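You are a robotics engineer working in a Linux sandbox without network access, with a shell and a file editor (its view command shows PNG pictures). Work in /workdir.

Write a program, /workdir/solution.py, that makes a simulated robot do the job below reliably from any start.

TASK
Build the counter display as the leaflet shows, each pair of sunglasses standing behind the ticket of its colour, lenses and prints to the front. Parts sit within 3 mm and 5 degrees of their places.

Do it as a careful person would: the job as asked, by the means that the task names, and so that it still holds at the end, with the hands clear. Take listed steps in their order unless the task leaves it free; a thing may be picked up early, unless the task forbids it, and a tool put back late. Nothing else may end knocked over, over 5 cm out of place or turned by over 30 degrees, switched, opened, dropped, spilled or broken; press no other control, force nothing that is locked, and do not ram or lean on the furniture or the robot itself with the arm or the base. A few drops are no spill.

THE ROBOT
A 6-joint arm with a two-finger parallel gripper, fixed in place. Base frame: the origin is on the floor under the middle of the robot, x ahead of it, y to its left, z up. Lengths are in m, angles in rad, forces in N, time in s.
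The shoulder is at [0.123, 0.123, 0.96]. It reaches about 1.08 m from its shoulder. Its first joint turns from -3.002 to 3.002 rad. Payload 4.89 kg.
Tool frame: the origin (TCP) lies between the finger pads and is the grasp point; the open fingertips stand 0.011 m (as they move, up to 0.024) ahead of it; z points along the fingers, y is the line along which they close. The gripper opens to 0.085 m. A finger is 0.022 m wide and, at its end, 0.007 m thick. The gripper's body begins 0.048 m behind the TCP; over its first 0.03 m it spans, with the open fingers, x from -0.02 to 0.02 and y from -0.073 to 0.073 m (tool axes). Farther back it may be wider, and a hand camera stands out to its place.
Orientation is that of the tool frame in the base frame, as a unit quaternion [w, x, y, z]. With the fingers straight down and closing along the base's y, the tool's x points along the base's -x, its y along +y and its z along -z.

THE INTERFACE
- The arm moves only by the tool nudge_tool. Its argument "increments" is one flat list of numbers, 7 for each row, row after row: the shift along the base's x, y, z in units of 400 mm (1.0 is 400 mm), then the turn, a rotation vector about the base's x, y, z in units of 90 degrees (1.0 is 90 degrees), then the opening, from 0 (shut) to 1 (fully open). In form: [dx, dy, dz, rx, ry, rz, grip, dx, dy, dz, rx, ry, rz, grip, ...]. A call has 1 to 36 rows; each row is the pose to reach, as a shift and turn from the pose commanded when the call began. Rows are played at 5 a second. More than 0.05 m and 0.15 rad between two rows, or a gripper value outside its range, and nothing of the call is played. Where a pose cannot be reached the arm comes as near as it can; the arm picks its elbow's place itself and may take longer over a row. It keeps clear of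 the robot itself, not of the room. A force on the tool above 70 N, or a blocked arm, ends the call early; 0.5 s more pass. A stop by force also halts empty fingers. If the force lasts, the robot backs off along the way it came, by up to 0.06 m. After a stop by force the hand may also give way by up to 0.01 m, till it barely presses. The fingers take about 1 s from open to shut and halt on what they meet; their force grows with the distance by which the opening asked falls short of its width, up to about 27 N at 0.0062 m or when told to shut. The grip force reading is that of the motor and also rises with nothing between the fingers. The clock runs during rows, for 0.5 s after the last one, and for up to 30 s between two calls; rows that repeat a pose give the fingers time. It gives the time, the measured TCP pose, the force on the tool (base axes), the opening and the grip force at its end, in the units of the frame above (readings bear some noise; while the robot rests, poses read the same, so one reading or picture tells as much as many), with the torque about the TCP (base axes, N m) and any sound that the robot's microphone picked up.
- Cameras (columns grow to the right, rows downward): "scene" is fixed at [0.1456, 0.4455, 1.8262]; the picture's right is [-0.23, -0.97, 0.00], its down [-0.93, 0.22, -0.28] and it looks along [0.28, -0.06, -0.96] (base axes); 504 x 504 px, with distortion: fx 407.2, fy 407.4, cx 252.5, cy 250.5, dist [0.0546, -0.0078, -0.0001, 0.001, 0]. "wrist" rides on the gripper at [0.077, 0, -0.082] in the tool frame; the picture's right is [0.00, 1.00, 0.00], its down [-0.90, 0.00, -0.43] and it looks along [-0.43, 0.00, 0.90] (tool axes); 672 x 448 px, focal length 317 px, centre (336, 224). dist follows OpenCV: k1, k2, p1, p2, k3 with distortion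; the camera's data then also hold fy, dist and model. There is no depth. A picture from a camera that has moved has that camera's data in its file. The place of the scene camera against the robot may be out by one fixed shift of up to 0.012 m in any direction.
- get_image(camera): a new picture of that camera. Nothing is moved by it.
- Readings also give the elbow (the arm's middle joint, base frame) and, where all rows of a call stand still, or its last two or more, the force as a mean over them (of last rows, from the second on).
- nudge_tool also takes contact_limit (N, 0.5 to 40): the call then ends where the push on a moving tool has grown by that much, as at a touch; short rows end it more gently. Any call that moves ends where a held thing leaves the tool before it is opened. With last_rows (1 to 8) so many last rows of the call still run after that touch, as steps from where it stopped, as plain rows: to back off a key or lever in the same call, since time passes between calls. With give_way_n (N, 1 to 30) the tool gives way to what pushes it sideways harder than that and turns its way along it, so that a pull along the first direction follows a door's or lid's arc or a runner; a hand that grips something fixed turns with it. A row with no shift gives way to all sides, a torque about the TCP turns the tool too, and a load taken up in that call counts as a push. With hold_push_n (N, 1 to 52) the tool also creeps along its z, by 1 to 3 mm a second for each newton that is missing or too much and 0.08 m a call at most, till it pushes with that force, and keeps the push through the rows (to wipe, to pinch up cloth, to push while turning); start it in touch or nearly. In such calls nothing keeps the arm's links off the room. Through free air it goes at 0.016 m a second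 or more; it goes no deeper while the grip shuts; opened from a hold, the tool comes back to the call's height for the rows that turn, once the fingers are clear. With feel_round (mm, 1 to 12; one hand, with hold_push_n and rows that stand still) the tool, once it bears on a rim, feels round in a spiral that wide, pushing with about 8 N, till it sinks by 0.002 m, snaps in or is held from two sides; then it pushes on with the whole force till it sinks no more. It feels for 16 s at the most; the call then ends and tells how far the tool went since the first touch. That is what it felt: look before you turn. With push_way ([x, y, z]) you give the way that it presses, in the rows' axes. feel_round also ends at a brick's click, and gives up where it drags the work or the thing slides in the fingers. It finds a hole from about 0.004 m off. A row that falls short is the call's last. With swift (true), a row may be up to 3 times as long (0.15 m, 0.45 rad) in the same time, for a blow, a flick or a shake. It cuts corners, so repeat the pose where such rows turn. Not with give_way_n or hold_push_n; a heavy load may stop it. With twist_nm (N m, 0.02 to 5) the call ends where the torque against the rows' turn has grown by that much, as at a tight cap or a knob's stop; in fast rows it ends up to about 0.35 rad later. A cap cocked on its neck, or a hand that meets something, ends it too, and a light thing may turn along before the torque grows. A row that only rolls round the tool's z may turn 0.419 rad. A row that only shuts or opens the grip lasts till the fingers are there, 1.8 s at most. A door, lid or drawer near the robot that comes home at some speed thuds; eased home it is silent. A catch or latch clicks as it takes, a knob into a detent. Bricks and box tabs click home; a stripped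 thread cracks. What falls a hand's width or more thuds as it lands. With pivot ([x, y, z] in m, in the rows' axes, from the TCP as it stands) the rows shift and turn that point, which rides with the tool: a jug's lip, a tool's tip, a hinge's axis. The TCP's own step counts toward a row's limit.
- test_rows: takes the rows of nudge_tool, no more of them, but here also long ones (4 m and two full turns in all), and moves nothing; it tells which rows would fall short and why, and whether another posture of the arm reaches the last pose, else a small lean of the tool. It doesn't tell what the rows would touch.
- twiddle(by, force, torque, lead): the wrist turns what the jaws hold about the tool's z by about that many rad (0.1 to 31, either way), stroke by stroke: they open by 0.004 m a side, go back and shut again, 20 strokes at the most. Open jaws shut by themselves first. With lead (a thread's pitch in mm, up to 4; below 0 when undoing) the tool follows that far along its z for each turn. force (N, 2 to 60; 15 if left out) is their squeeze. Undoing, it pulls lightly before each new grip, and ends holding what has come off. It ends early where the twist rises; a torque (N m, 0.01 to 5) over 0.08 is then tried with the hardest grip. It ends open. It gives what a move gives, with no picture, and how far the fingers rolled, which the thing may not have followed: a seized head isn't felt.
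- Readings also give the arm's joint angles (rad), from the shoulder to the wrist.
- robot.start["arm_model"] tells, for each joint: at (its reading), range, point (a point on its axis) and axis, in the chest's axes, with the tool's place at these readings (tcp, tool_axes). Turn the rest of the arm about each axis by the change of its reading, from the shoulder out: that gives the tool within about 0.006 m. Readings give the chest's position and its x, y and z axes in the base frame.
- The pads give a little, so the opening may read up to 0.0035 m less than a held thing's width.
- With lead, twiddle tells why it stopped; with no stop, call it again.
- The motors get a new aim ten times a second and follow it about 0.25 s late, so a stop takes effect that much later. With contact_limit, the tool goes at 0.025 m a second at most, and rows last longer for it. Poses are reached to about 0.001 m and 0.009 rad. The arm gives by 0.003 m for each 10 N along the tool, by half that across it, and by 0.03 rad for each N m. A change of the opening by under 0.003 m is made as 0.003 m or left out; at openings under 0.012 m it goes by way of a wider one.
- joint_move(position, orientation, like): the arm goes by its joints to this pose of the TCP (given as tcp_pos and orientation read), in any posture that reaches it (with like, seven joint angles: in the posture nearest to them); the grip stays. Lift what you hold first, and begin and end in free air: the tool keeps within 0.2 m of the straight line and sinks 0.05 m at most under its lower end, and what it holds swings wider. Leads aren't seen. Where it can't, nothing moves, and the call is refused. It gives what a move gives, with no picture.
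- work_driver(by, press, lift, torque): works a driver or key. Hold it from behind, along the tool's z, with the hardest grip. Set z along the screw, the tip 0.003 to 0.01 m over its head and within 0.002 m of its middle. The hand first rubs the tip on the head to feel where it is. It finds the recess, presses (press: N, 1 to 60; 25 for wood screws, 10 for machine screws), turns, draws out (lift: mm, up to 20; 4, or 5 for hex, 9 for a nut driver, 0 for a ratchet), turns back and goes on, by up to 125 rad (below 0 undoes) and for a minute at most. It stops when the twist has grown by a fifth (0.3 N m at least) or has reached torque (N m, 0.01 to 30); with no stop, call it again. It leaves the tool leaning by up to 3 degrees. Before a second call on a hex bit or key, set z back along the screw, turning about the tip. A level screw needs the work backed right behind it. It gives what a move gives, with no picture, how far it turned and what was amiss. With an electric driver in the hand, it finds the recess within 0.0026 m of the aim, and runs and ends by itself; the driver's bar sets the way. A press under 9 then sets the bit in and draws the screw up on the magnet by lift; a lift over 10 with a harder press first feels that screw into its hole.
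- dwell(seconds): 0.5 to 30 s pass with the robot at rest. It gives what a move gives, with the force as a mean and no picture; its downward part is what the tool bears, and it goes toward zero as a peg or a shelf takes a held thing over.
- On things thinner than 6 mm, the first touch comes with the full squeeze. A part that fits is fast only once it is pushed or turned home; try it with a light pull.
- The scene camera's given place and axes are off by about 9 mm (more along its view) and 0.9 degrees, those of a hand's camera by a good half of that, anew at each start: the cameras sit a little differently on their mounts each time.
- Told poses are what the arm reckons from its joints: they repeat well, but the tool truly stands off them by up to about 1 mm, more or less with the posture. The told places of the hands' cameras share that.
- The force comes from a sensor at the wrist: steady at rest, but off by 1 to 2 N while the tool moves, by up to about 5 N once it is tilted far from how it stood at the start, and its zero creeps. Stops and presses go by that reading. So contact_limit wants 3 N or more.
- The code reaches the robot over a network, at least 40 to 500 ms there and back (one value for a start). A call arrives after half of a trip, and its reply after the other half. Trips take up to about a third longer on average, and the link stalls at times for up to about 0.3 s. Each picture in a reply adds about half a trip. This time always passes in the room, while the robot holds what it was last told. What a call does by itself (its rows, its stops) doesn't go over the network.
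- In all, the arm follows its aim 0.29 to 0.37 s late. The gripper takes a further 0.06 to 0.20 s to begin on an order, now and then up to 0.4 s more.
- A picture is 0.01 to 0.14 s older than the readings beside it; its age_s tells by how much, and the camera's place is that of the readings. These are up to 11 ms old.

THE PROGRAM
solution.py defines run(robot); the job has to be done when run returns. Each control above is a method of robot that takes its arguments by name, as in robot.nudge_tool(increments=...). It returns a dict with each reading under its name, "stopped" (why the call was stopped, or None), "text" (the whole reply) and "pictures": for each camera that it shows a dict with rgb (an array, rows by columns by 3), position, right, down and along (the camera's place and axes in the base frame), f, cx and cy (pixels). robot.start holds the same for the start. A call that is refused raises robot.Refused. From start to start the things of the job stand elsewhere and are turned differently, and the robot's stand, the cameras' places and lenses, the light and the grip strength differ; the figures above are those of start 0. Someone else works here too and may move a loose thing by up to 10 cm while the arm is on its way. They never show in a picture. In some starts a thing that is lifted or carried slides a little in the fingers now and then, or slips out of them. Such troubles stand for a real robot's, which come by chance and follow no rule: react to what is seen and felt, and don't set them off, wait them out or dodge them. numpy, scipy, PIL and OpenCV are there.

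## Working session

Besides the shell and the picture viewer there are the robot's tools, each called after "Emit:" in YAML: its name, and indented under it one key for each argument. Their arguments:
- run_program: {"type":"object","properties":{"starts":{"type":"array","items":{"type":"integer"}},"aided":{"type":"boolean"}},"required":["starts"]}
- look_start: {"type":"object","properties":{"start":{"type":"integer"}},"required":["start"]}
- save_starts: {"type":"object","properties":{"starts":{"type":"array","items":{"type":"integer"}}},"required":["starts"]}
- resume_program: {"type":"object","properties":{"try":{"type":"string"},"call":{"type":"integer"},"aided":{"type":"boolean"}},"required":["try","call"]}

Start 0 reads:
time_s: 0.0
tcp_pos: [0.442, -0.0458, 1.0314]
orientation: [0.001, -0.001, 1.0, -0.001]
ft_force: [0.0, 0.0, 0.0]
torque: [0.0, 0.0, 0.0]
finger_gap: 0.0853
gripper_force: 0.0
joint angles: [-0.475, -0.286, 0.0, 2.101, 1.815, 1.571, -0.476]
elbow: [-0.0441, 0.0613, 1.3681]
chest position: [0.0001, -0.0001, 0.96]
chest axes: [[1.0, 0.0004, 0.0], [-0.0004, 1.0, 0.0], [0.0, 0.0, 1.0]]
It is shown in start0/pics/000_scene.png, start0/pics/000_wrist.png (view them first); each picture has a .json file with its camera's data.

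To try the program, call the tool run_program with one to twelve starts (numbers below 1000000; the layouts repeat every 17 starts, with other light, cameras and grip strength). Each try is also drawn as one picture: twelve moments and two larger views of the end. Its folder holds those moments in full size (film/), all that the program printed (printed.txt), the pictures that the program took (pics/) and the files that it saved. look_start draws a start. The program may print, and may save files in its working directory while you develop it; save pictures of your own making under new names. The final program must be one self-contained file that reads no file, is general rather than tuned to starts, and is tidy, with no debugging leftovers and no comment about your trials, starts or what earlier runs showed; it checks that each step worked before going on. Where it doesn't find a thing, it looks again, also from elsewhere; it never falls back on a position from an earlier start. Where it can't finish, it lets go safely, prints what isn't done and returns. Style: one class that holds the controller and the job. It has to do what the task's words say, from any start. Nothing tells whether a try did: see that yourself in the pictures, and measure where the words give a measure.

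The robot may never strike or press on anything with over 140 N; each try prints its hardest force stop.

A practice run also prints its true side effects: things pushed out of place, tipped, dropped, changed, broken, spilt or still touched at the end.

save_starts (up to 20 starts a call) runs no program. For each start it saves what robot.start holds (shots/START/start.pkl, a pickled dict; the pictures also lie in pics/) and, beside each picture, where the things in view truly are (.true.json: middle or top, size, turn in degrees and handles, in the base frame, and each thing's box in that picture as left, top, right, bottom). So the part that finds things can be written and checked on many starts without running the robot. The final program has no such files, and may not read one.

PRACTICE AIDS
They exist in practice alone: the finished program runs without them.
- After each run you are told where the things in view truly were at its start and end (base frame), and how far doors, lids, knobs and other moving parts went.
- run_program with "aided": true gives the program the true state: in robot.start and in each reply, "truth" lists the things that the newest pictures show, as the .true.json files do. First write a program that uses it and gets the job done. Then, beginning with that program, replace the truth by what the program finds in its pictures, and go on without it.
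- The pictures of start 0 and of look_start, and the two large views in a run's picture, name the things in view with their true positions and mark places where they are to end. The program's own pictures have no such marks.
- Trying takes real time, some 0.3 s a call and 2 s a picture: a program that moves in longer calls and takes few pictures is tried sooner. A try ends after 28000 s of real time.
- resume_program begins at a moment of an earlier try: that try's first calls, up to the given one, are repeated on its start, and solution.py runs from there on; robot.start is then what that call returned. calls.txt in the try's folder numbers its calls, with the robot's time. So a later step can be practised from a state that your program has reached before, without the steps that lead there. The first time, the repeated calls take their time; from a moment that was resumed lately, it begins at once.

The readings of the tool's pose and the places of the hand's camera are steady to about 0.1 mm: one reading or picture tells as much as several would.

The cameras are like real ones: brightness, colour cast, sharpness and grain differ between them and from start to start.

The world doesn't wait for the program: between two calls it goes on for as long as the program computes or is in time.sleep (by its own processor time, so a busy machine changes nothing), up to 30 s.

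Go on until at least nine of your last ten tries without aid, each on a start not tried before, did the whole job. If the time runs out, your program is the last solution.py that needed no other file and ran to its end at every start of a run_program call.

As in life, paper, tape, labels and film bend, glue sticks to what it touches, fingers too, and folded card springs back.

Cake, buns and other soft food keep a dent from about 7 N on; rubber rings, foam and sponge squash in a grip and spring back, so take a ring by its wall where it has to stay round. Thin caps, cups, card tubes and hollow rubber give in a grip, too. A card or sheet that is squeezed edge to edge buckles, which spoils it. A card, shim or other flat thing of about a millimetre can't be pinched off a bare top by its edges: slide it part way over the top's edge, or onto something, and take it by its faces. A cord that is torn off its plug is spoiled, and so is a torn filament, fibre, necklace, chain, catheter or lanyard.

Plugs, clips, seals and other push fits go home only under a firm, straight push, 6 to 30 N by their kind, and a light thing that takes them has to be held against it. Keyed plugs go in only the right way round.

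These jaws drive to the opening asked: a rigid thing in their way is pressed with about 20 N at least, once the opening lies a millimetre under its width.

```bash
cd /workdir; ls -laR . | head -50; cat start0/pics/*.json; nproc; free -g; python3 -c "import cv2, scipy, numpy; print(cv2.__version__, scipy.__version__, numpy.__version__)"
```

```text
.:
total 16
drwxr-xr-x  4 agent agent 4096 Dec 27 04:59 .
drwxr-xr-x 22 root  root  4096 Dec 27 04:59 ..
drwxr-xr-x  2 agent agent 4096 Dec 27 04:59 pics
drwxr-xr-x  3 agent agent 4096 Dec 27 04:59 start0

./pics:
total 8
drwxr-xr-x 2 agent agent 4096 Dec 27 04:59 .
drwxr-xr-x 4 agent agent 4096 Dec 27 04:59 ..

./start0:
total 12
drwxr-xr-x 3 agent agent 4096 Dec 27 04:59 .
drwxr-xr-x 4 agent agent 4096 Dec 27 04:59 ..
drwxr-xr-x 2 agent agent 4096 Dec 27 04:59 pics

./start0/pics:
total 728
drwxr-xr-x 2 agent agent   4096 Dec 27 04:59 .
drwxr-xr-x 3 agent agent   4096 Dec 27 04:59 ..
-rw-r--r-- 1 agent agent    276 Jan  1  1970 000_scene.json
-rw-r--r-- 1 agent agent 346291 Jan  1  1970 000_scene.png
-rw-r--r-- 1 agent agent    196 Jan  1  1970 000_wrist.json
-rw-r--r-- 1 agent agent 379078 Jan  1  1970 000_wrist.png
{"position": [0.1456, 0.4455, 1.8262], "right": [-0.2256, -0.9742, 0.0], "down": [-0.9344, 0.2163, -0.283], "along": [0.2757, -0.0638, -0.9591], "f": 407.2, "cx": 252.5, "cy": 250.5, "fy": 407.4, "dist": [0.0546, -0.0078, -0.0001, 0.001, 0], "model": "radial", "age_s": 0.088}{"position": [0.3658, -0.0462, 1.1129], "right": [-0.0008, 1.0, 0.0002], "down": [0.9021, 0.0007, 0.4317], "along": [0.4317, 0.0006, -0.9021], "f": 317.4, "cx": 336.0, "cy": 224.0, "age_s": 0.027}2
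               total        used        free      shared  buff/cache   available
Mem:               3           0           3           0           0           3
Swap:              0           0           0
4.12.0 1.16.1 2.3.5
```

View /workdir/start0/pics/000_scene.png

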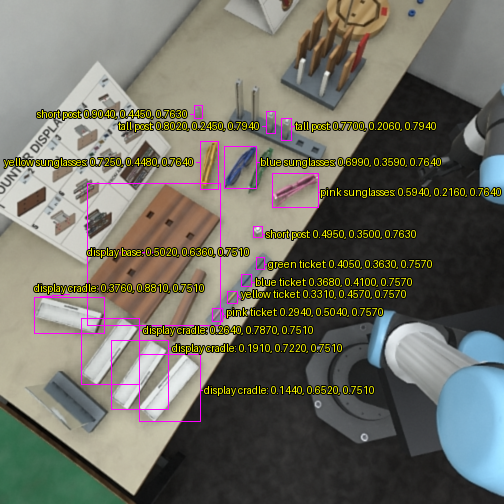

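View /workdir/start0/pics/000_wrist.png

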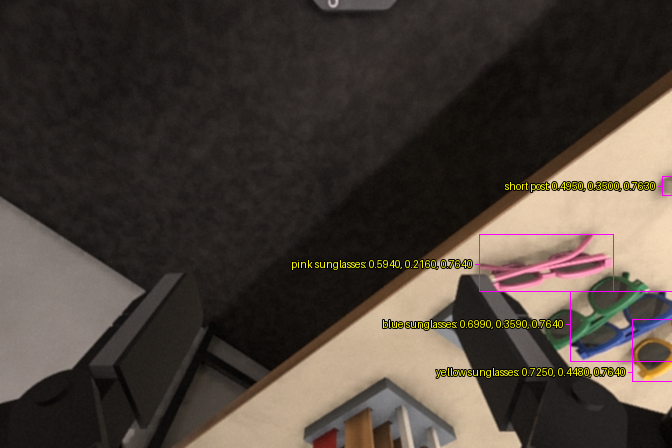

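Emit:
save_starts:
  starts: [0,1,2,3,4,5,6,7,8,9,10,11,12,13,14,15,16]

```text
shots/0: start.pkl, pics/000_scene.true.json, pics/000_wrist.true.json
shots/1: start.pkl, pics/000_scene.true.json, pics/000_wrist.true.json
shots/2: start.pkl, pics/000_scene.true.json, pics/000_wrist.true.json
shots/3: start.pkl, pics/000_scene.true.json, pics/000_wrist.true.json
shots/4: start.pkl, pics/000_scene.true.json, pics/000_wrist.true.json
shots/5: start.pkl, pics/000_scene.true.json, pics/000_wrist.true.json
shots/6: start.pkl, pics/000_scene.true.json, pics/000_wrist.true.json
shots/7: start.pkl, pics/000_scene.true.json, pics/000_wrist.true.json
shots/8: start.pkl, pics/000_scene.true.json, pics/000_wrist.true.json
shots/9: start.pkl, pics/000_scene.true.json, pics/000_wrist.true.json
shots/10: start.pkl, pics/000_scene.true.json, pics/000_wrist.true.json
shots/11: start.pkl, pics/000_scene.true.json, pics/000_wrist.true.json
shots/12: start.pkl, pics/000_scene.true.json, pics/000_wrist.true.json
shots/13: start.pkl, pics/000_scene.true.json, pics/000_wrist.true.json
shots/14: start.pkl, pics/000_scene.true.json, pics/000_wrist.true.json
shots/15: start.pkl, pics/000_scene.true.json, pics/000_wrist.true.json
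shots/16: start.pkl, pics/000_scene.true.json, pics/000_wrist.true.json
```

Emit:
look_start:
  start: 1

```text
time_s: 0.0
tcp_pos: [0.4511, -0.0624, 1.0455]
orientation: [0.0, -0.001, 1.0, -0.001]
ft_force: [0.0, 0.0, 0.0]
torque: [0.0, 0.0, 0.0]
finger_gap: 0.0851
gripper_force: 0.1
joint angles: [-0.503, -0.264, 0.0, 2.047, 1.785, 1.573, -0.504]
elbow: [-0.0339, 0.059, 1.3702]
chest position: [-0.0002, 0.0002, 0.96]
chest axes: [[1.0, 0.0004, 0.0], [-0.0004, 1.0, 0.0], [0.0, 0.0, 1.0]]
pictures: runs/002_start1/pics/000_scene.png, runs/002_start1/pics/000_wrist.png
```

```bash
cd /workdir; cat shots/0/pics/000_scene.true.json; echo; ls shots/0/pics; python3 -c "
import pickle
d=pickle.load(open('shots/0/start.pkl','rb'))
for k,v in d.items():
    if k=='pictures':
        for c,p in v.items(): print(c,{a:(b if a!='rgb' else b.shape) for a,b in p.items()})
    else: print(k,v)
"
```

```text
{"time_s": 0.0, "things": [{"name": "display base", "centre": [0.502, 0.636, 0.751], "size": [0.35, 0.19, 0.022], "yaw": -45.0, "tilt": 0, "foot_top_z": [0.74, 0.762], "box": [87, 183, 220, 325]}, {"name": "short post", "centre": [0.904, 0.445, 0.763], "size": [0.016, 0.016, 0.046], "yaw": 64.0, "tilt": 0, "foot_top_z": [0.74, 0.785], "box": [194, 105, 202, 118]}, {"name": "display cradle", "centre": [0.144, 0.652, 0.751], "size": [0.162, 0.051, 0.022], "yaw": 128.0, "tilt": 0, "foot_top_z": [0.74, 0.762], "box": [139, 354, 200, 421]}, {"name": "blue ticket", "centre": [0.368, 0.41, 0.757], "size": [0.036, 0.003, 0.024], "yaw": -52.0, "tilt": 0, "foot_top_z": [0.745, 0.769], "box": [241, 274, 251, 286]}, {"name": "blue sunglasses", "centre": [0.699, 0.359, 0.764], "size": [0.144, 0.026, 0.047], "yaw": -47.0, "tilt": 0, "foot_top_z": [0.74, 0.787], "box": [224, 146, 256, 188]},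 {"name": "short post", "centre": [0.495, 0.35, 0.763], "size": [0.016, 0.016, 0.046], "yaw": 111.0, "tilt": 0, "foot_top_z": [0.74, 0.785], "box": [253, 226, 262, 237]}, {"name": "display cradle", "centre": [0.191, 0.722, 0.751], "size": [0.162, 0.051, 0.022], "yaw": -44.0, "tilt": 0, "foot_top_z": [0.74, 0.762], "box": [111, 340, 168, 409]}, {"name": "yellow ticket", "centre": [0.331, 0.457, 0.757], "size": [0.036, 0.003, 0.024], "yaw": -52.0, "tilt": 0, "foot_top_z": [0.745, 0.769], "box": [227, 291, 237, 303]}, {"name": "yellow sunglasses", "centre": [0.725, 0.448, 0.764], "size": [0.144, 0.026, 0.047], "yaw": -24.0, "tilt": 0, "foot_top_z": [0.74, 0.787], "box": [200, 141, 218, 189]}, {"name": "tall post", "centre": [0.77, 0.206, 0.794], "size": [0.016, 0.016, 0.096], "yaw": -39.0, "tilt": 0, "foot_top_z": [0.746, 0.842], "box": [281, 118, 291, 140]}, {"name": "display cradle", "centre": [0.264, 0.787, 0.751], "size": [0.162, 0.051, 0.022], "yaw": -45.0, "tilt": 0, "foot_top_z": [0.74, 0.762], "box": [81, 318, 139, 384]}, {"name": "pink ticket", "centre": [0.294, 0.504, 0.757], "size": [0.036, 0.003, 0.024], "yaw": -52.0, "tilt": 0, "foot_top_z": [0.745, 0.769], "box": [212, 308, 222, 321]}, {"name": "pink sunglasses", "centre": [0.594, 0.216, 0.764], "size": [0.144, 0.026, 0.047], "yaw": 106.0, "tilt": 0, "foot_top_z": [0.74, 0.787], "box": [272, 173, 318, 207]}, {"name": "tall post", "centre": [0.802, 0.245, 0.794], "size": [0.016, 0.016, 0.096], "yaw": -39.0, "tilt": 0, "foot_top_z": [0.746, 0.842], "box": [266, 111, 275, 133]}, {"name": "display cradle", "centre": [0.376, 0.881, 0.751], "size": [0.162, 0.051, 0.022], "yaw": 63.0, "tilt": 0, "foot_top_z": [0.74, 0.762], "box": [34, 297, 104, 333]}, {"name": "green ticket", "centre": [0.405, 0.363, 0.757], "size":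 [0.036, 0.003, 0.024], "yaw": -52.0, "tilt": 0, "foot_top_z": [0.745, 0.769], "box": [256, 257, 264, 269]}]}
000_scene.json
000_scene.png
000_scene.true.json
000_wrist.json
000_wrist.png
000_wrist.true.json
stopped None
text time_s: 0.0
tcp_pos: [0.442, -0.0458, 1.0314]
orientation: [0.001, -0.001, 1.0, -0.001]
ft_force: [0.0, 0.0, 0.0]
torque: [0.0, 0.0, 0.0]
finger_gap: 0.0853
gripper_force: 0.0
joint angles: [-0.475, -0.286, 0.0, 2.101, 1.815, 1.571, -0.476]
elbow: [-0.0441, 0.0613, 1.3681]
chest position: [0.0001, -0.0001, 0.96]
chest axes: [[1.0, 0.0004, 0.0], [-0.0004, 1.0, 0.0], [0.0, 0.0, 1.0]]
time_s 0.0
tcp_pos [0.442, -0.0458, 1.0314]
orientation [0.001, -0.001, 1.0, -0.001]
ft_force [0.0, 0.0, 0.0]
torque [0.0, 0.0, 0.0]
finger_gap 0.0853
gripper_force 0.0
joint angles [-0.475, -0.286, 0.0, 2.101, 1.815, 1.571, -0.476]
elbow [-0.0441, 0.0613, 1.3681]
chest position [0.0001, -0.0001, 0.96]
chest axes [[1.0, 0.0004, 0.0], [-0.0004, 1.0, 0.0], [0.0, 0.0, 1.0]]
scene {'position': array([0.1456, 0.4455, 1.8262]), 'right': array([-0.2256, -0.9742,  0.    ]), 'down': array([-0.9344,  0.2163, -0.283 ]), 'along': array([ 0.2757, -0.0638, -0.9591]), 'f': 407.2, 'cx': 252.5, 'cy': 250.5, 'fy': 407.4, 'dist': array([ 0.0546, -0.0078, -0.0001,  0.001 ,  0.    ]), 'model': 'radial', 'age_s': 0.088, 'rgb': (504, 504, 3)}
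wrist {'position': array([ 0.3658, -0.0462,  1.1129]), 'right': array([-8.e-04,  1.e+00,  2.e-04]), 'down': array([9.021e-01, 7.000e-04, 4.317e-01]), 'along': array([ 4.317e-01,  6.000e-04, -9.021e-01]), 'f': 317.4, 'cx': 336.0, 'cy': 224.0, 'age_s': 0.027, 'rgb': (448, 672, 3)}
arm_model {'at': [-0.47508, -0.28641, 0.0, 2.10068, 1.81584, 1.57115, -0.477], 'range': [[-2.96706, 2.96706], [-1.65806, 1.95477], [0.0, 0.0], [0.03491, 2.86234], [-1.15192, 4.76475], [-2.96706, 2.96706], [-3.05433, 3.05433]], 'point': [[0.06, 0.0, 0.0], [0.1231, 0.1227, 0.0], [0.1231, 0.1227, 0.0], [-0.0436, 0.0612, 0.4077], [0.2947, -0.1129, 0.3132], [0.3528, 0.0001, 0.3132], [0.4419, -0.0458, 0.2133]], 'axis': [[0.0, 0.0, 1.0], [0.4574, 0.8892, 0.0], [0.0, 0.0, 0.0], [0.4574, 0.8892, 0.0], [-0.4574, -0.8892, 0.0], [-0.8892, 0.4574, -0.0016], [0.0012, -0.0011, -1.0]], 'slides': [False, False, False, False, False, False, False], 'tcp': [0.442, -0.0459, 0.0713], 'tool_axes': [[-1.0, -0.0018, -0.0012], [-0.0018, 1.0, -0.0011], [0.0012, -0.0011, -1.0]]}
```

View /workdir/runs/002_start1/pics/000_scene.png

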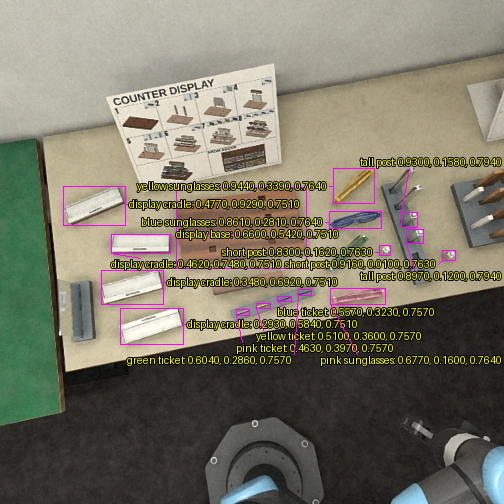

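```bash
cd /workdir; mkdir -p v; cat > mont.py <<'E'
import sys,cv2,numpy as np
def mont(files,cols,out,scale=1.0):
    ims=[cv2.imread(f) if isinstance(f,str) else f for f in files]
    ims=[cv2.resize(i,None,fx=scale,fy=scale,interpolation=cv2.INTER_CUBIC if scale>1 else cv2.INTER_AREA) for i in ims]
    h=max(i.shape[0] for i in ims);w=max(i.shape[1] for i in ims)
    rows=(len(ims)+cols-1)//cols
    M=np.zeros((rows*h,cols*w,3),np.uint8)
    for k,i in enumerate(ims):
        M[k//cols*h:k//cols*h+i.shape[0],k%cols*w:k%cols*w+i.shape[1]]=i
    cv2.imwrite(out,M)
if __name__=='__main__':
    mont(sys.argv[4:],int(sys.argv[2]),sys.argv[1],float(sys.argv[3]))
E
python3 mont.py v/a.png 3 1 shots/{0..8}/pics/000_scene.png; python3 mont.py v/b.png 3 1 shots/{9..16}/pics/000_scene.png; python3 mont.py v/c.png 1 3 shots/1/pics/000_scene.png
```

```text
(no output)
```

View /workdir/v/a.png

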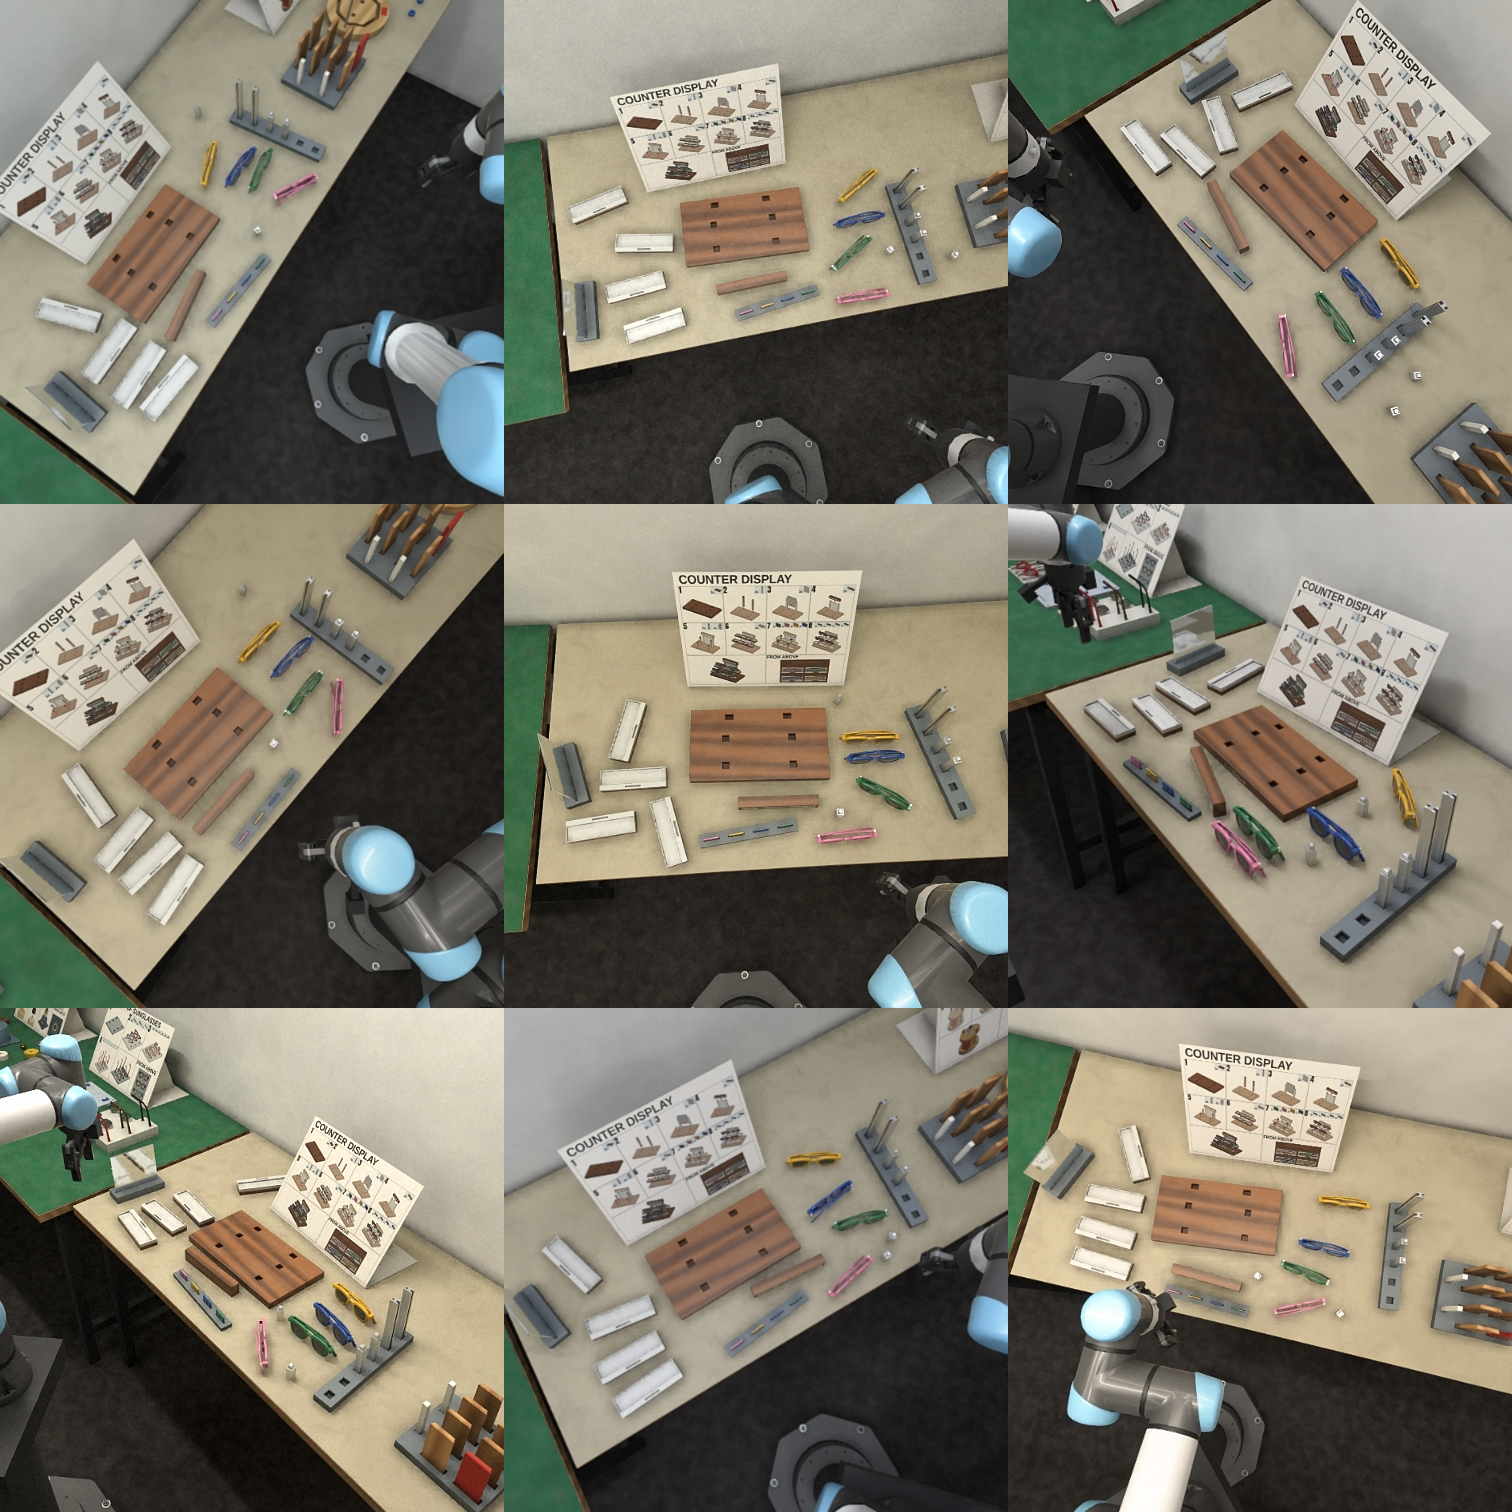

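View /workdir/v/b.png

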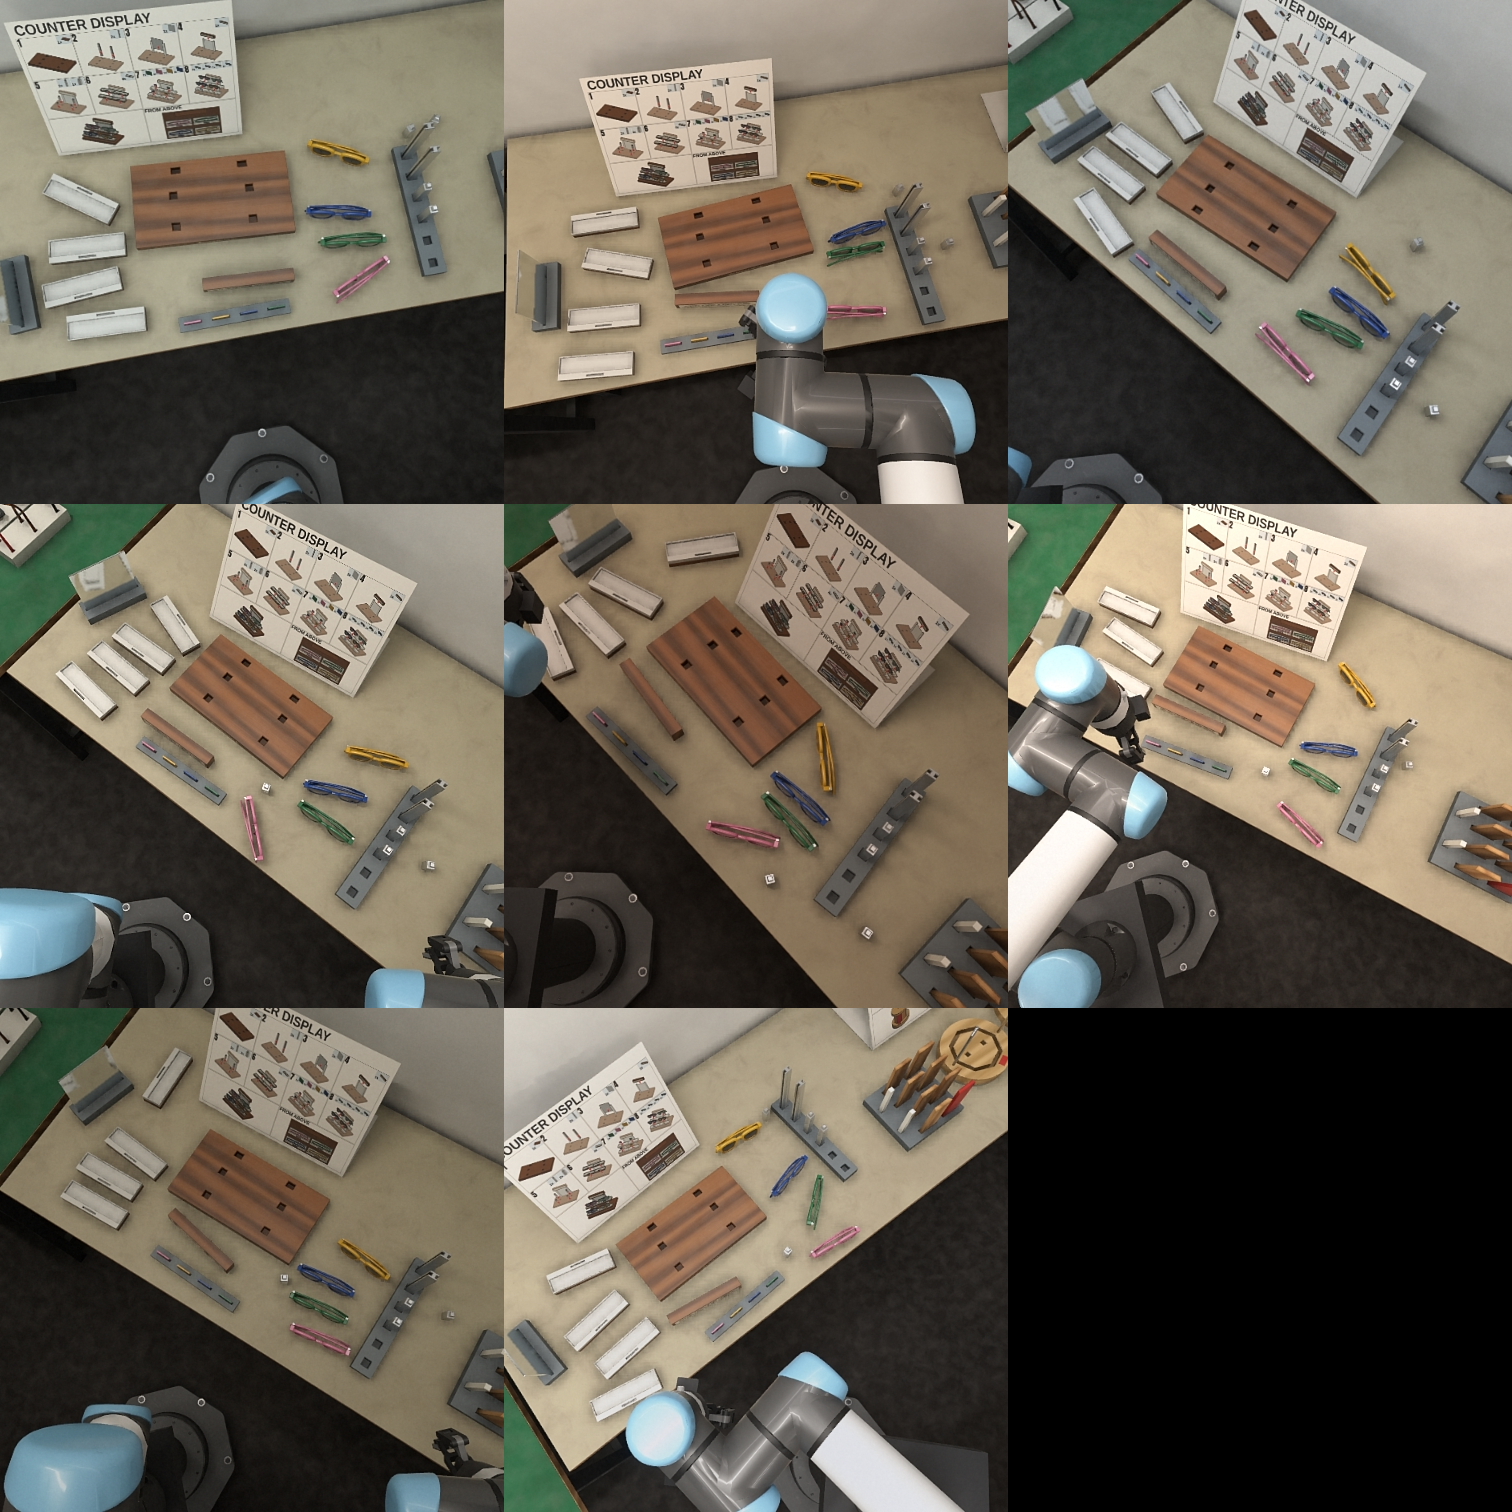

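View /workdir/v/c.png

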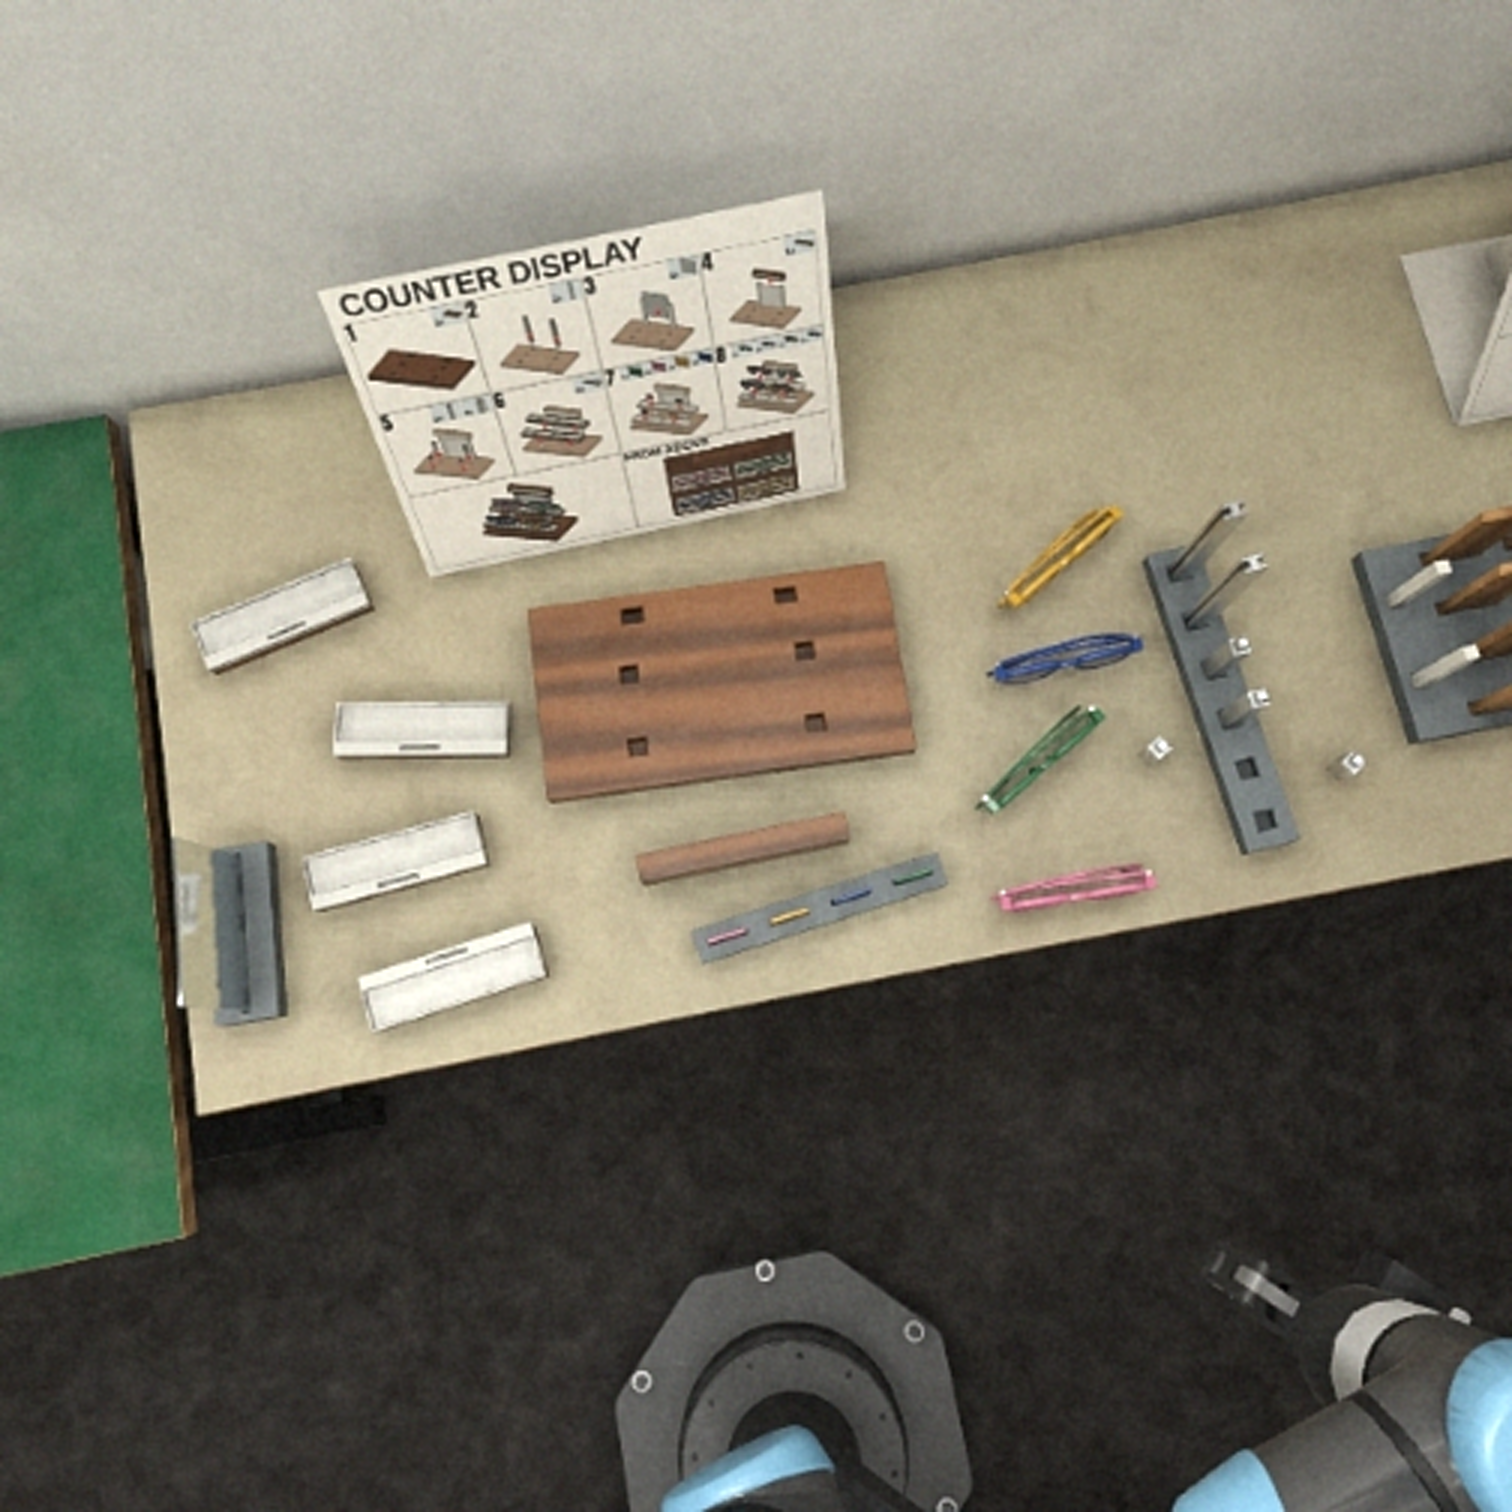

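```bash
cd /workdir; python3 -c "
import json,pickle,numpy as np
for s in range(17):
    t=json.load(open(f'shots/{s}/pics/000_scene.true.json'))['things']
    d=pickle.load(open(f'shots/{s}/start.pkl','rb'))
    b=[x for x in t if x['name']=='display base'][0]
    print('START',s,d['tcp_pos'],d['orientation'],'base',b['centre'],b['yaw'],b['size'],'cam',d['pictures']['scene']['position'],d['pictures']['scene']['f'],d['pictures']['wrist']['f'], d['chest position'],d['arm_model']['point'][1])
    a=np.radians(b['yaw']);R=np.array([[np.cos(a),np.sin(a)],[-np.sin(a),np.cos(a)]])
    print('   robot in base frame',(R@(-np.array(b['centre'][:2]))).round(3))
    if s<4:
      for x in sorted(t,key=lambda x:x['name']):
        print('   ',x['name'],(R@(np.array(x['centre'][:2])-b['centre'][:2])).round(3),x['foot_top_z'],x['size'],(x['yaw']-b['yaw']+180)%360-180,x['tilt'],[k for k in x if k not in ('name','centre','size','yaw','tilt','foot_top_z','box')])
import glob
names={}
for f in glob.glob('shots/*/pics/*.true.json'):
    for x in json.load(open(f))['things']: names.setdefault(x['name'],set()).add(tuple(x['size']))
print(names)
"
```

```text
START 0 [0.442, -0.0458, 1.0314] [0.001, -0.001, 1.0, -0.001] base [0.502, 0.636, 0.751] -45.0 [0.35, 0.19, 0.022] cam [0.1456 0.4455 1.8262] 407.2 317.4 [0.0001, -0.0001, 0.96] [0.1231, 0.1227, 0.0]
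   robot in base frame [ 0.095 -0.805]
    blue sunglasses [ 0.335 -0.057] [0.74, 0.787] [0.144, 0.026, 0.047] -2.0 0 []
    blue ticket [ 0.065 -0.255] [0.745, 0.769] [0.036, 0.003, 0.024] -7.0 0 []
    display base [0. 0.] [0.74, 0.762] [0.35, 0.19, 0.022] 0.0 0 []
    display cradle [-0.264 -0.242] [0.74, 0.762] [0.162, 0.051, 0.022] 173.0 0 []
    display cradle [-0.281 -0.159] [0.74, 0.762] [0.162, 0.051, 0.022] 1.0 0 []
    display cradle [-0.275 -0.062] [0.74, 0.762] [0.162, 0.051, 0.022] 0.0 0 []
    display cradle [-0.262  0.084] [0.74, 0.762] [0.162, 0.051, 0.022] 108.0 0 []
    green ticket [ 0.124 -0.262] [0.745, 0.769] [0.036, 0.003, 0.024] -7.0 0 []
    pink sunglasses [ 0.362 -0.232] [0.74, 0.787] [0.144, 0.026, 0.047] 151.0 0 []
    pink ticket [-0.054 -0.24 ] [0.745, 0.769] [0.036, 0.003, 0.024] -7.0 0 []
    short post [0.419 0.149] [0.74, 0.785] [0.016, 0.016, 0.046] 109.0 0 []
    short post [ 0.197 -0.207] [0.74, 0.785] [0.016, 0.016, 0.046] 156.0 0 []
    tall post [ 0.494 -0.115] [0.746, 0.842] [0.016, 0.016, 0.096] 6.0 0 []
    tall post [ 0.489 -0.064] [0.746, 0.842] [0.016, 0.016, 0.096] 6.0 0 []
    yellow sunglasses [0.291 0.025] [0.74, 0.787] [0.144, 0.026, 0.047] 21.0 0 []
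    yellow ticket [ 0.006 -0.247] [0.745, 0.769] [0.036, 0.003, 0.024] -7.0 0 []
START 1 [0.4511, -0.0624, 1.0455] [0.0, -0.001, 1.0, -0.001] base [0.66, 0.542, 0.751] -48.0 [0.35, 0.19, 0.022] cam [0.3958 0.3017 1.9632] 438.4 317.4 [-0.0002, 0.0002, 0.96] [0.1266, 0.1209, 0.0]
   robot in base frame [-0.039 -0.853]
    blue sunglasses [ 0.328 -0.025] [0.74, 0.787] [0.144, 0.026, 0.047] 4.0 0 []
    blue ticket [ 0.094 -0.223] [0.745, 0.769] [0.036, 0.003, 0.024] 10.0 0 []
    display base [0. 0.] [0.74, 0.762] [0.35, 0.19, 0.022] 0.0 0 []
    display cradle [-0.277 -0.245] [0.74, 0.762] [0.162, 0.051, 0.022] -170.0 0 []
    display cradle [-0.32  -0.131] [0.74, 0.762] [0.162, 0.051, 0.022] 7.0 0 []
    display cradle [-0.286 -0.009] [0.74, 0.762] [0.162, 0.051, 0.022] -7.0 0 []
    display cradle [-0.41   0.123] [0.74, 0.762] [0.162, 0.051, 0.022] 16.0 0 []
    green ticket [ 0.153 -0.213] [0.745, 0.769] [0.036, 0.003, 0.024] 10.0 0 []
    pink sunglasses [ 0.295 -0.243] [0.74, 0.787] [0.144, 0.026, 0.047] 1.0 0 []
    pink ticket [-0.024 -0.243] [0.745, 0.769] [0.036, 0.003, 0.024] 10.0 0 []
    short post [ 0.567 -0.166] [0.74, 0.785] [0.016, 0.016, 0.046] -55.0 0 []
    short post [ 0.396 -0.128] [0.74, 0.785] [0.016, 0.016, 0.046] -56.0 0 []
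    tall post [ 0.472 -0.106] [0.746, 0.842] [0.016, 0.016, 0.096] 6.0 0 []
    tall post [ 0.466 -0.056] [0.746, 0.842] [0.016, 0.016, 0.096] 6.0 0 []
    yellow sunglasses [0.341 0.075] [0.74, 0.787] [0.144, 0.026, 0.047] 33.0 0 []
    yellow ticket [ 0.035 -0.233] [0.745, 0.769] [0.036, 0.003, 0.024] 10.0 0 []
START 2 [0.1112, 0.4577, 1.0497] [0.0, 0.0, 1.0, 0.0] base [0.573, 0.646, 0.751] -40.0 [0.35, 0.19, 0.022] cam [0.5134 0.1728 1.8146] 453.9 317.4 [-0.0001, 0.0, 0.9599] [-0.0668, 0.0545, 0.0]
   robot in base frame [-0.024 -0.863]
    blue sunglasses [ 0.272 -0.068] [0.74, 0.787] [0.144, 0.026, 0.047] -8.0 0 []
    blue ticket [-0.013 -0.26 ] [0.745, 0.769] [0.036, 0.003, 0.024] 2.0 0 []
    display base [0. 0.] [0.74, 0.762] [0.35, 0.19, 0.022] 0.0 0 []
    display cradle [-0.382 -0.204] [0.74, 0.762] [0.162, 0.051, 0.022] -4.0 0 []
    display cradle [-0.299 -0.131] [0.74, 0.762] [0.162, 0.051, 0.022] 2.0 0 []
    display cradle [-0.302 -0.018] [0.74, 0.762] [0.162, 0.051, 0.022] -23.0 0 []
    display cradle [-0.303  0.136] [0.74, 0.762] [0.162, 0.051, 0.022] 75.0 0 []
    green ticket [ 0.047 -0.258] [0.745, 0.769] [0.036, 0.003, 0.024] 2.0 0 []
    pink sunglasses [ 0.243 -0.284] [0.74, 0.787] [0.144, 0.026, 0.047] -35.0 0 []
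    pink ticket [-0.133 -0.265] [0.745, 0.769] [0.036, 0.003, 0.024] 2.0 0 []
    short post [ 0.485 -0.116] [0.74, 0.785] [0.016, 0.016, 0.046] -129.0 0 []
    short post [ 0.501 -0.209] [0.74, 0.785] [0.016, 0.016, 0.046] -24.0 0 []
    tall post [ 0.39  -0.161] [0.746, 0.842] [0.016, 0.016, 0.096] -4.0 0 []
    tall post [ 0.393 -0.111] [0.746, 0.842] [0.016, 0.016, 0.096] -4.0 0 []
    yellow sunglasses [0.284 0.052] [0.74, 0.787] [0.144, 0.026, 0.047] -11.0 0 []
    yellow ticket [-0.073 -0.263] [0.745, 0.769] [0.036, 0.003, 0.024] 2.0 0 []
START 3 [0.3043, 0.3154, 1.0276] [0.0, -0.002, 1.0, -0.001] base [0.568, 0.59, 0.751] -46.0 [0.35, 0.19, 0.022] cam [0.3637 0.4585 1.8389] 442.1 317.4 [0.0, -0.0002, 0.9602] [-0.0146, 0.1161, 0.0]
   robot in base frame [ 0.03  -0.818]
    blue sunglasses [ 0.318 -0.028] [0.74, 0.787] [0.144, 0.026, 0.047] -4.0 0 []
    blue ticket [ 0.017 -0.236] [0.745, 0.769] [0.036, 0.003, 0.024] 2.0 0 []
    display base [0. 0.] [0.74, 0.762] [0.35, 0.19, 0.022] 0.0 0 []
    display cradle [-0.298 -0.2  ] [0.74, 0.762] [0.162, 0.051, 0.022] 8.0 0 []
    display cradle [-0.294 -0.114] [0.74, 0.762] [0.162, 0.051, 0.022] -4.0 0 []
    display cradle [-0.298 -0.028] [0.74, 0.762] [0.162, 0.051, 0.022] 3.0 0 []
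    display cradle [-0.278  0.112] [0.74, 0.762] [0.162, 0.051, 0.022] -101.0 0 []
    green ticket [ 0.077 -0.233] [0.745, 0.769] [0.036, 0.003, 0.024] 2.0 0 []
    pink sunglasses [ 0.292 -0.2  ] [0.74, 0.787] [0.144, 0.026, 0.047] 38.0 0 []
    pink ticket [-0.103 -0.241] [0.745, 0.769] [0.036, 0.003, 0.024] 2.0 0 []
    short post [ 0.119 -0.145] [0.74, 0.785] [0.016, 0.016, 0.046] -83.0 0 []
    short post [0.374 0.186] [0.74, 0.785] [0.016, 0.016, 0.046] -160.0 0 []
    tall post [ 0.439 -0.123] [0.746, 0.842] [0.016, 0.016, 0.096] 2.0 0 []
    tall post [ 0.437 -0.073] [0.746, 0.842] [0.016, 0.016, 0.096] 2.0 0 []
    yellow sunglasses [0.293 0.062] [0.74, 0.787] [0.144, 0.026, 0.047] -2.0 0 []
    yellow ticket [-0.043 -0.238] [0.745, 0.769] [0.036, 0.003, 0.024] 2.0 0 []
START 4 [0.552, 0.0913, 1.0043] [-0.001, 0.0, 1.0, 0.0] base [0.668, 0.539, 0.751] -47.0 [0.35, 0.19, 0.022] cam [0.4035 0.2983 1.8316] 444.3 317.4 [0.0001, -0.0001, 0.96] [0.072, 0.1375, 0.0]
   robot in base frame [-0.061 -0.856]
START 5 [0.5314, 0.3641, 1.0019] [0.0, 0.0, 1.0, 0.0] base [0.797, 0.038, 0.751] -90.0 [0.35, 0.19, 0.022] cam [ 0.1333 -0.8989  1.6021] 666.8 317.4 [0.0, 0.0001, 0.9603] [0.0024, 0.1254, 0.0]
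   robot in base frame [ 0.038 -0.797]
START 6 [0.1701, 0.414, 1.0804] [0.0, 0.0, 1.0, 0.0] base [0.561, 0.522, 0.751] -45.0 [0.35, 0.19, 0.022] cam [ 0.6891 -0.8608  1.9373] 666.8 317.4 [0.0002, -0.0001, 0.96] [-0.0555, 0.0754, 0.0]
   robot in base frame [-0.028 -0.766]
START 7 [0.5579, 0.055, 1.0391] [-0.001, -0.001, 1.0, 0.001] base [0.565, 0.52, 0.751] -44.0 [0.35, 0.19, 0.022] cam [0.2993 0.3446 1.8501] 450.4 317.4 [0.0, -0.0, 0.96] [0.0821, 0.1362, 0.0]
   robot in base frame [-0.045 -0.767]
START 8 [0.2774, 0.4205, 0.9824] [0.0, 0.0, 1.0, 0.0] base [0.503, 0.61, 0.751] -39.0 [0.35, 0.19, 0.022] cam [0.466  0.2955 1.8375] 393.3 317.4 [0.0001, 0.0, 0.9601] [-0.0396, 0.0955, 0.0]
   robot in base frame [-0.007 -0.791]
START 9 [0.5514, -0.087, 1.0617] [0.0, 0.0, 1.0, 0.0] base [0.552, 0.587, 0.751] -48.0 [0.35, 0.19, 0.022] cam [0.2958 0.3248 1.8798] 530.0 317.4 [0.0001, -0.0, 0.96] [0.1197, 0.1244, 0.0]
   robot in base frame [ 0.067 -0.803]
START 10 [0.3302, 0.3343, 1.0582] [0.0, 0.0, 1.0, 0.0] base [0.543, 0.598, 0.751] -39.0 [0.35, 0.19, 0.022] cam [0.2068 0.2922 1.823 ] 469.1 317.4 [-0.0001, 0.0, 0.9601] [-0.015, 0.1158, 0.0]
   robot in base frame [-0.046 -0.806]
START 11 [0.522, -0.0529, 1.0331] [0.0, -0.001, 1.0, -0.001] base [0.532, 0.659, 0.751] 140.0 [0.35, 0.19, 0.022] cam [0.5143 0.0947 1.8106] 536.4 317.4 [0.0001, 0.0, 0.96] [0.1145, 0.1268, 0.0]
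   robot in base frame [-0.016  0.847]
START 12 [0.635, -0.0003, 1.0352] [0.0, -0.001, 1.0, 0.0] base [0.437, 0.607, 0.751] -47.0 [0.35, 0.19, 0.022] cam [0.3653 0.1443 1.8314] 484.9 317.4 [-0.0, -0.0001, 0.96] [0.0923, 0.1342, 0.0]
   robot in base frame [ 0.146 -0.734]
START 13 [0.1535, 0.5137, 0.995] [0.0, 0.0, 1.0, 0.0] base [0.477, 0.572, 0.751] -48.0 [0.35, 0.19, 0.022] cam [0.5381 0.0768 1.8095] 543.4 317.4 [0.0001, 0.0002, 0.9601] [-0.0649, 0.0587, 0.0]
   robot in base frame [ 0.106 -0.737]
START 14 [0.2927, 0.3966, 1.0278] [0.0, -0.001, 1.0, 0.0] base [0.531, 0.53, 0.751] -46.0 [0.35, 0.19, 0.022] cam [0.4654 0.1159 1.8359] 437.2 317.4 [-0.0, -0.0001, 0.96] [-0.0335, 0.1015, 0.0]
   robot in base frame [ 0.012 -0.75 ]
START 15 [0.6318, -0.0291, 1.0287] [0.0, 0.0, 1.0, 0.0] base [0.45, 0.611, 0.751] -46.0 [0.35, 0.19, 0.022] cam [0.37   0.1771 1.8729] 485.5 317.4 [-0.0002, 0.0, 0.9599] [0.0992, 0.1323, 0.0]
   robot in base frame [ 0.127 -0.748]
START 16 [0.1876, 0.4081, 1.0493] [0.0, 0.0, 1.0, 0.0] base [0.599, 0.517, 0.751] -43.0 [0.35, 0.19, 0.022] cam [0.2721 0.3144 1.8546] 447.7 317.4 [0.0001, 0.0002, 0.9599] [-0.0522, 0.0804, 0.0]
   robot in base frame [-0.085 -0.787]
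{'display base': {(0.35, 0.19, 0.022)}, 'short post': {(0.016, 0.016, 0.046)}, 'display cradle': {(0.162, 0.051, 0.022)}, 'blue ticket': {(0.036, 0.003, 0.024)}, 'blue sunglasses': {(0.144, 0.026, 0.047)}, 'yellow ticket': {(0.036, 0.003, 0.024)}, 'yellow sunglasses': {(0.144, 0.026, 0.047)}, 'tall post': {(0.016, 0.016, 0.096)}, 'pink ticket': {(0.036, 0.003, 0.024)}, 'pink sunglasses': {(0.144, 0.026, 0.047)}, 'green ticket': {(0.036, 0.003, 0.024)}}
```

```bash
cd /workdir; cat > solution.py <<'E'
import numpy as np, pickle, cv2, time
from scipy.spatial.transform import Rotation as Rot
def quatR(q): return Rot.from_quat([q[1],q[2],q[3],q[0]]).as_matrix()
def Rz(a): return Rot.from_euler('z',a).as_matrix()
def Ry(a): return Rot.from_euler('y',a).as_matrix()
DOWN=np.diag([-1.,1,-1])
class C:
    def __init__(s,robot):
        s.r=robot; s.last=robot.start; s.p=np.array(s.last['tcp_pos']); s.R=quatR(s.last['orientation']); s.g=1.0; s.n=0
    def move(s,p,R,g=None,**kw):
        g=s.g if g is None else g
        p=np.array(p,float)
        while True:
            d=p-s.p; rv=Rot.from_matrix(R@s.R.T).as_rotvec()
            n=max(1,int(np.ceil(max(np.linalg.norm(d)/0.045,np.linalg.norm(rv)/0.14))))
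            m=min(n,35); rows=[]
            for i in list(range(1,m+1))+[m]:
                rows+=list(d*i/n/0.4)+list(rv*i/n/(np.pi/2))+[g]
            s.last=s.r.nudge_tool(increments=[float(x) for x in rows],**kw)
            s.p=s.p+d*m/n; s.R=Rot.from_rotvec(rv*m/n).as_matrix()@s.R; s.g=g
            print(s.last['text'].replace('\n',' | ')[:900], list(s.last.get('pictures',{}).keys()))
            if m==n or s.last['stopped']: break
    def pic(s,name):
        r=s.r.get_image(camera='wrist')
        pickle.dump((r,s.last),open(f'{name}.pkl','wb'))
def run(robot):
    c=C(robot)
    b=[x for x in robot.start['truth'] if x['name']=='display base'][0]
    yaw=np.radians(b['yaw']); o=np.array(b['centre']); o[2]=0.74
    if (Rz(yaw)[:,1]@o)<0: yaw+=np.pi
    T=Rz(yaw)
    def look(name,cam,pitch,turn=0):
        R=T@Rz(np.pi/2+np.radians(turn))@Ry(-np.radians(pitch))@DOWN
        p=o+T@np.array(cam)-R@np.array([0.077,0,-0.082])
        c.move(p,R); c.pic(name)
    c.move(c.p+[0,0,0.08],c.R)
    look('a0',[0,-0.2,0.45],0)
    look('a1',[0,-0.05,0.36],30)
    look('a2',[-0.1,0.06,0.33],35)
    look('a3',[0.1,0.06,0.33],35)
    look('a4',[-0.1,0.04,0.22],35)
    look('a5',[0.1,0.04,0.22],35)
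    look('a6',[0,-0.12,0.26],0)
    look('a7',[0,-0.36,0.24],0)
    look('a8',[-0.3,-0.3,0.30],0)
    look('a9',[-0.3,-0.1,0.30],0)
    look('a10',[-0.3,-0.15,0.30],10,90)
    look('a11',[0.3,-0.3,0.33],0)
    look('a12',[0.4,-0.15,0.35],0)
    look('a13',[0.3,-0.05,0.35],0,-90)
E
```

```text
(no output)
```

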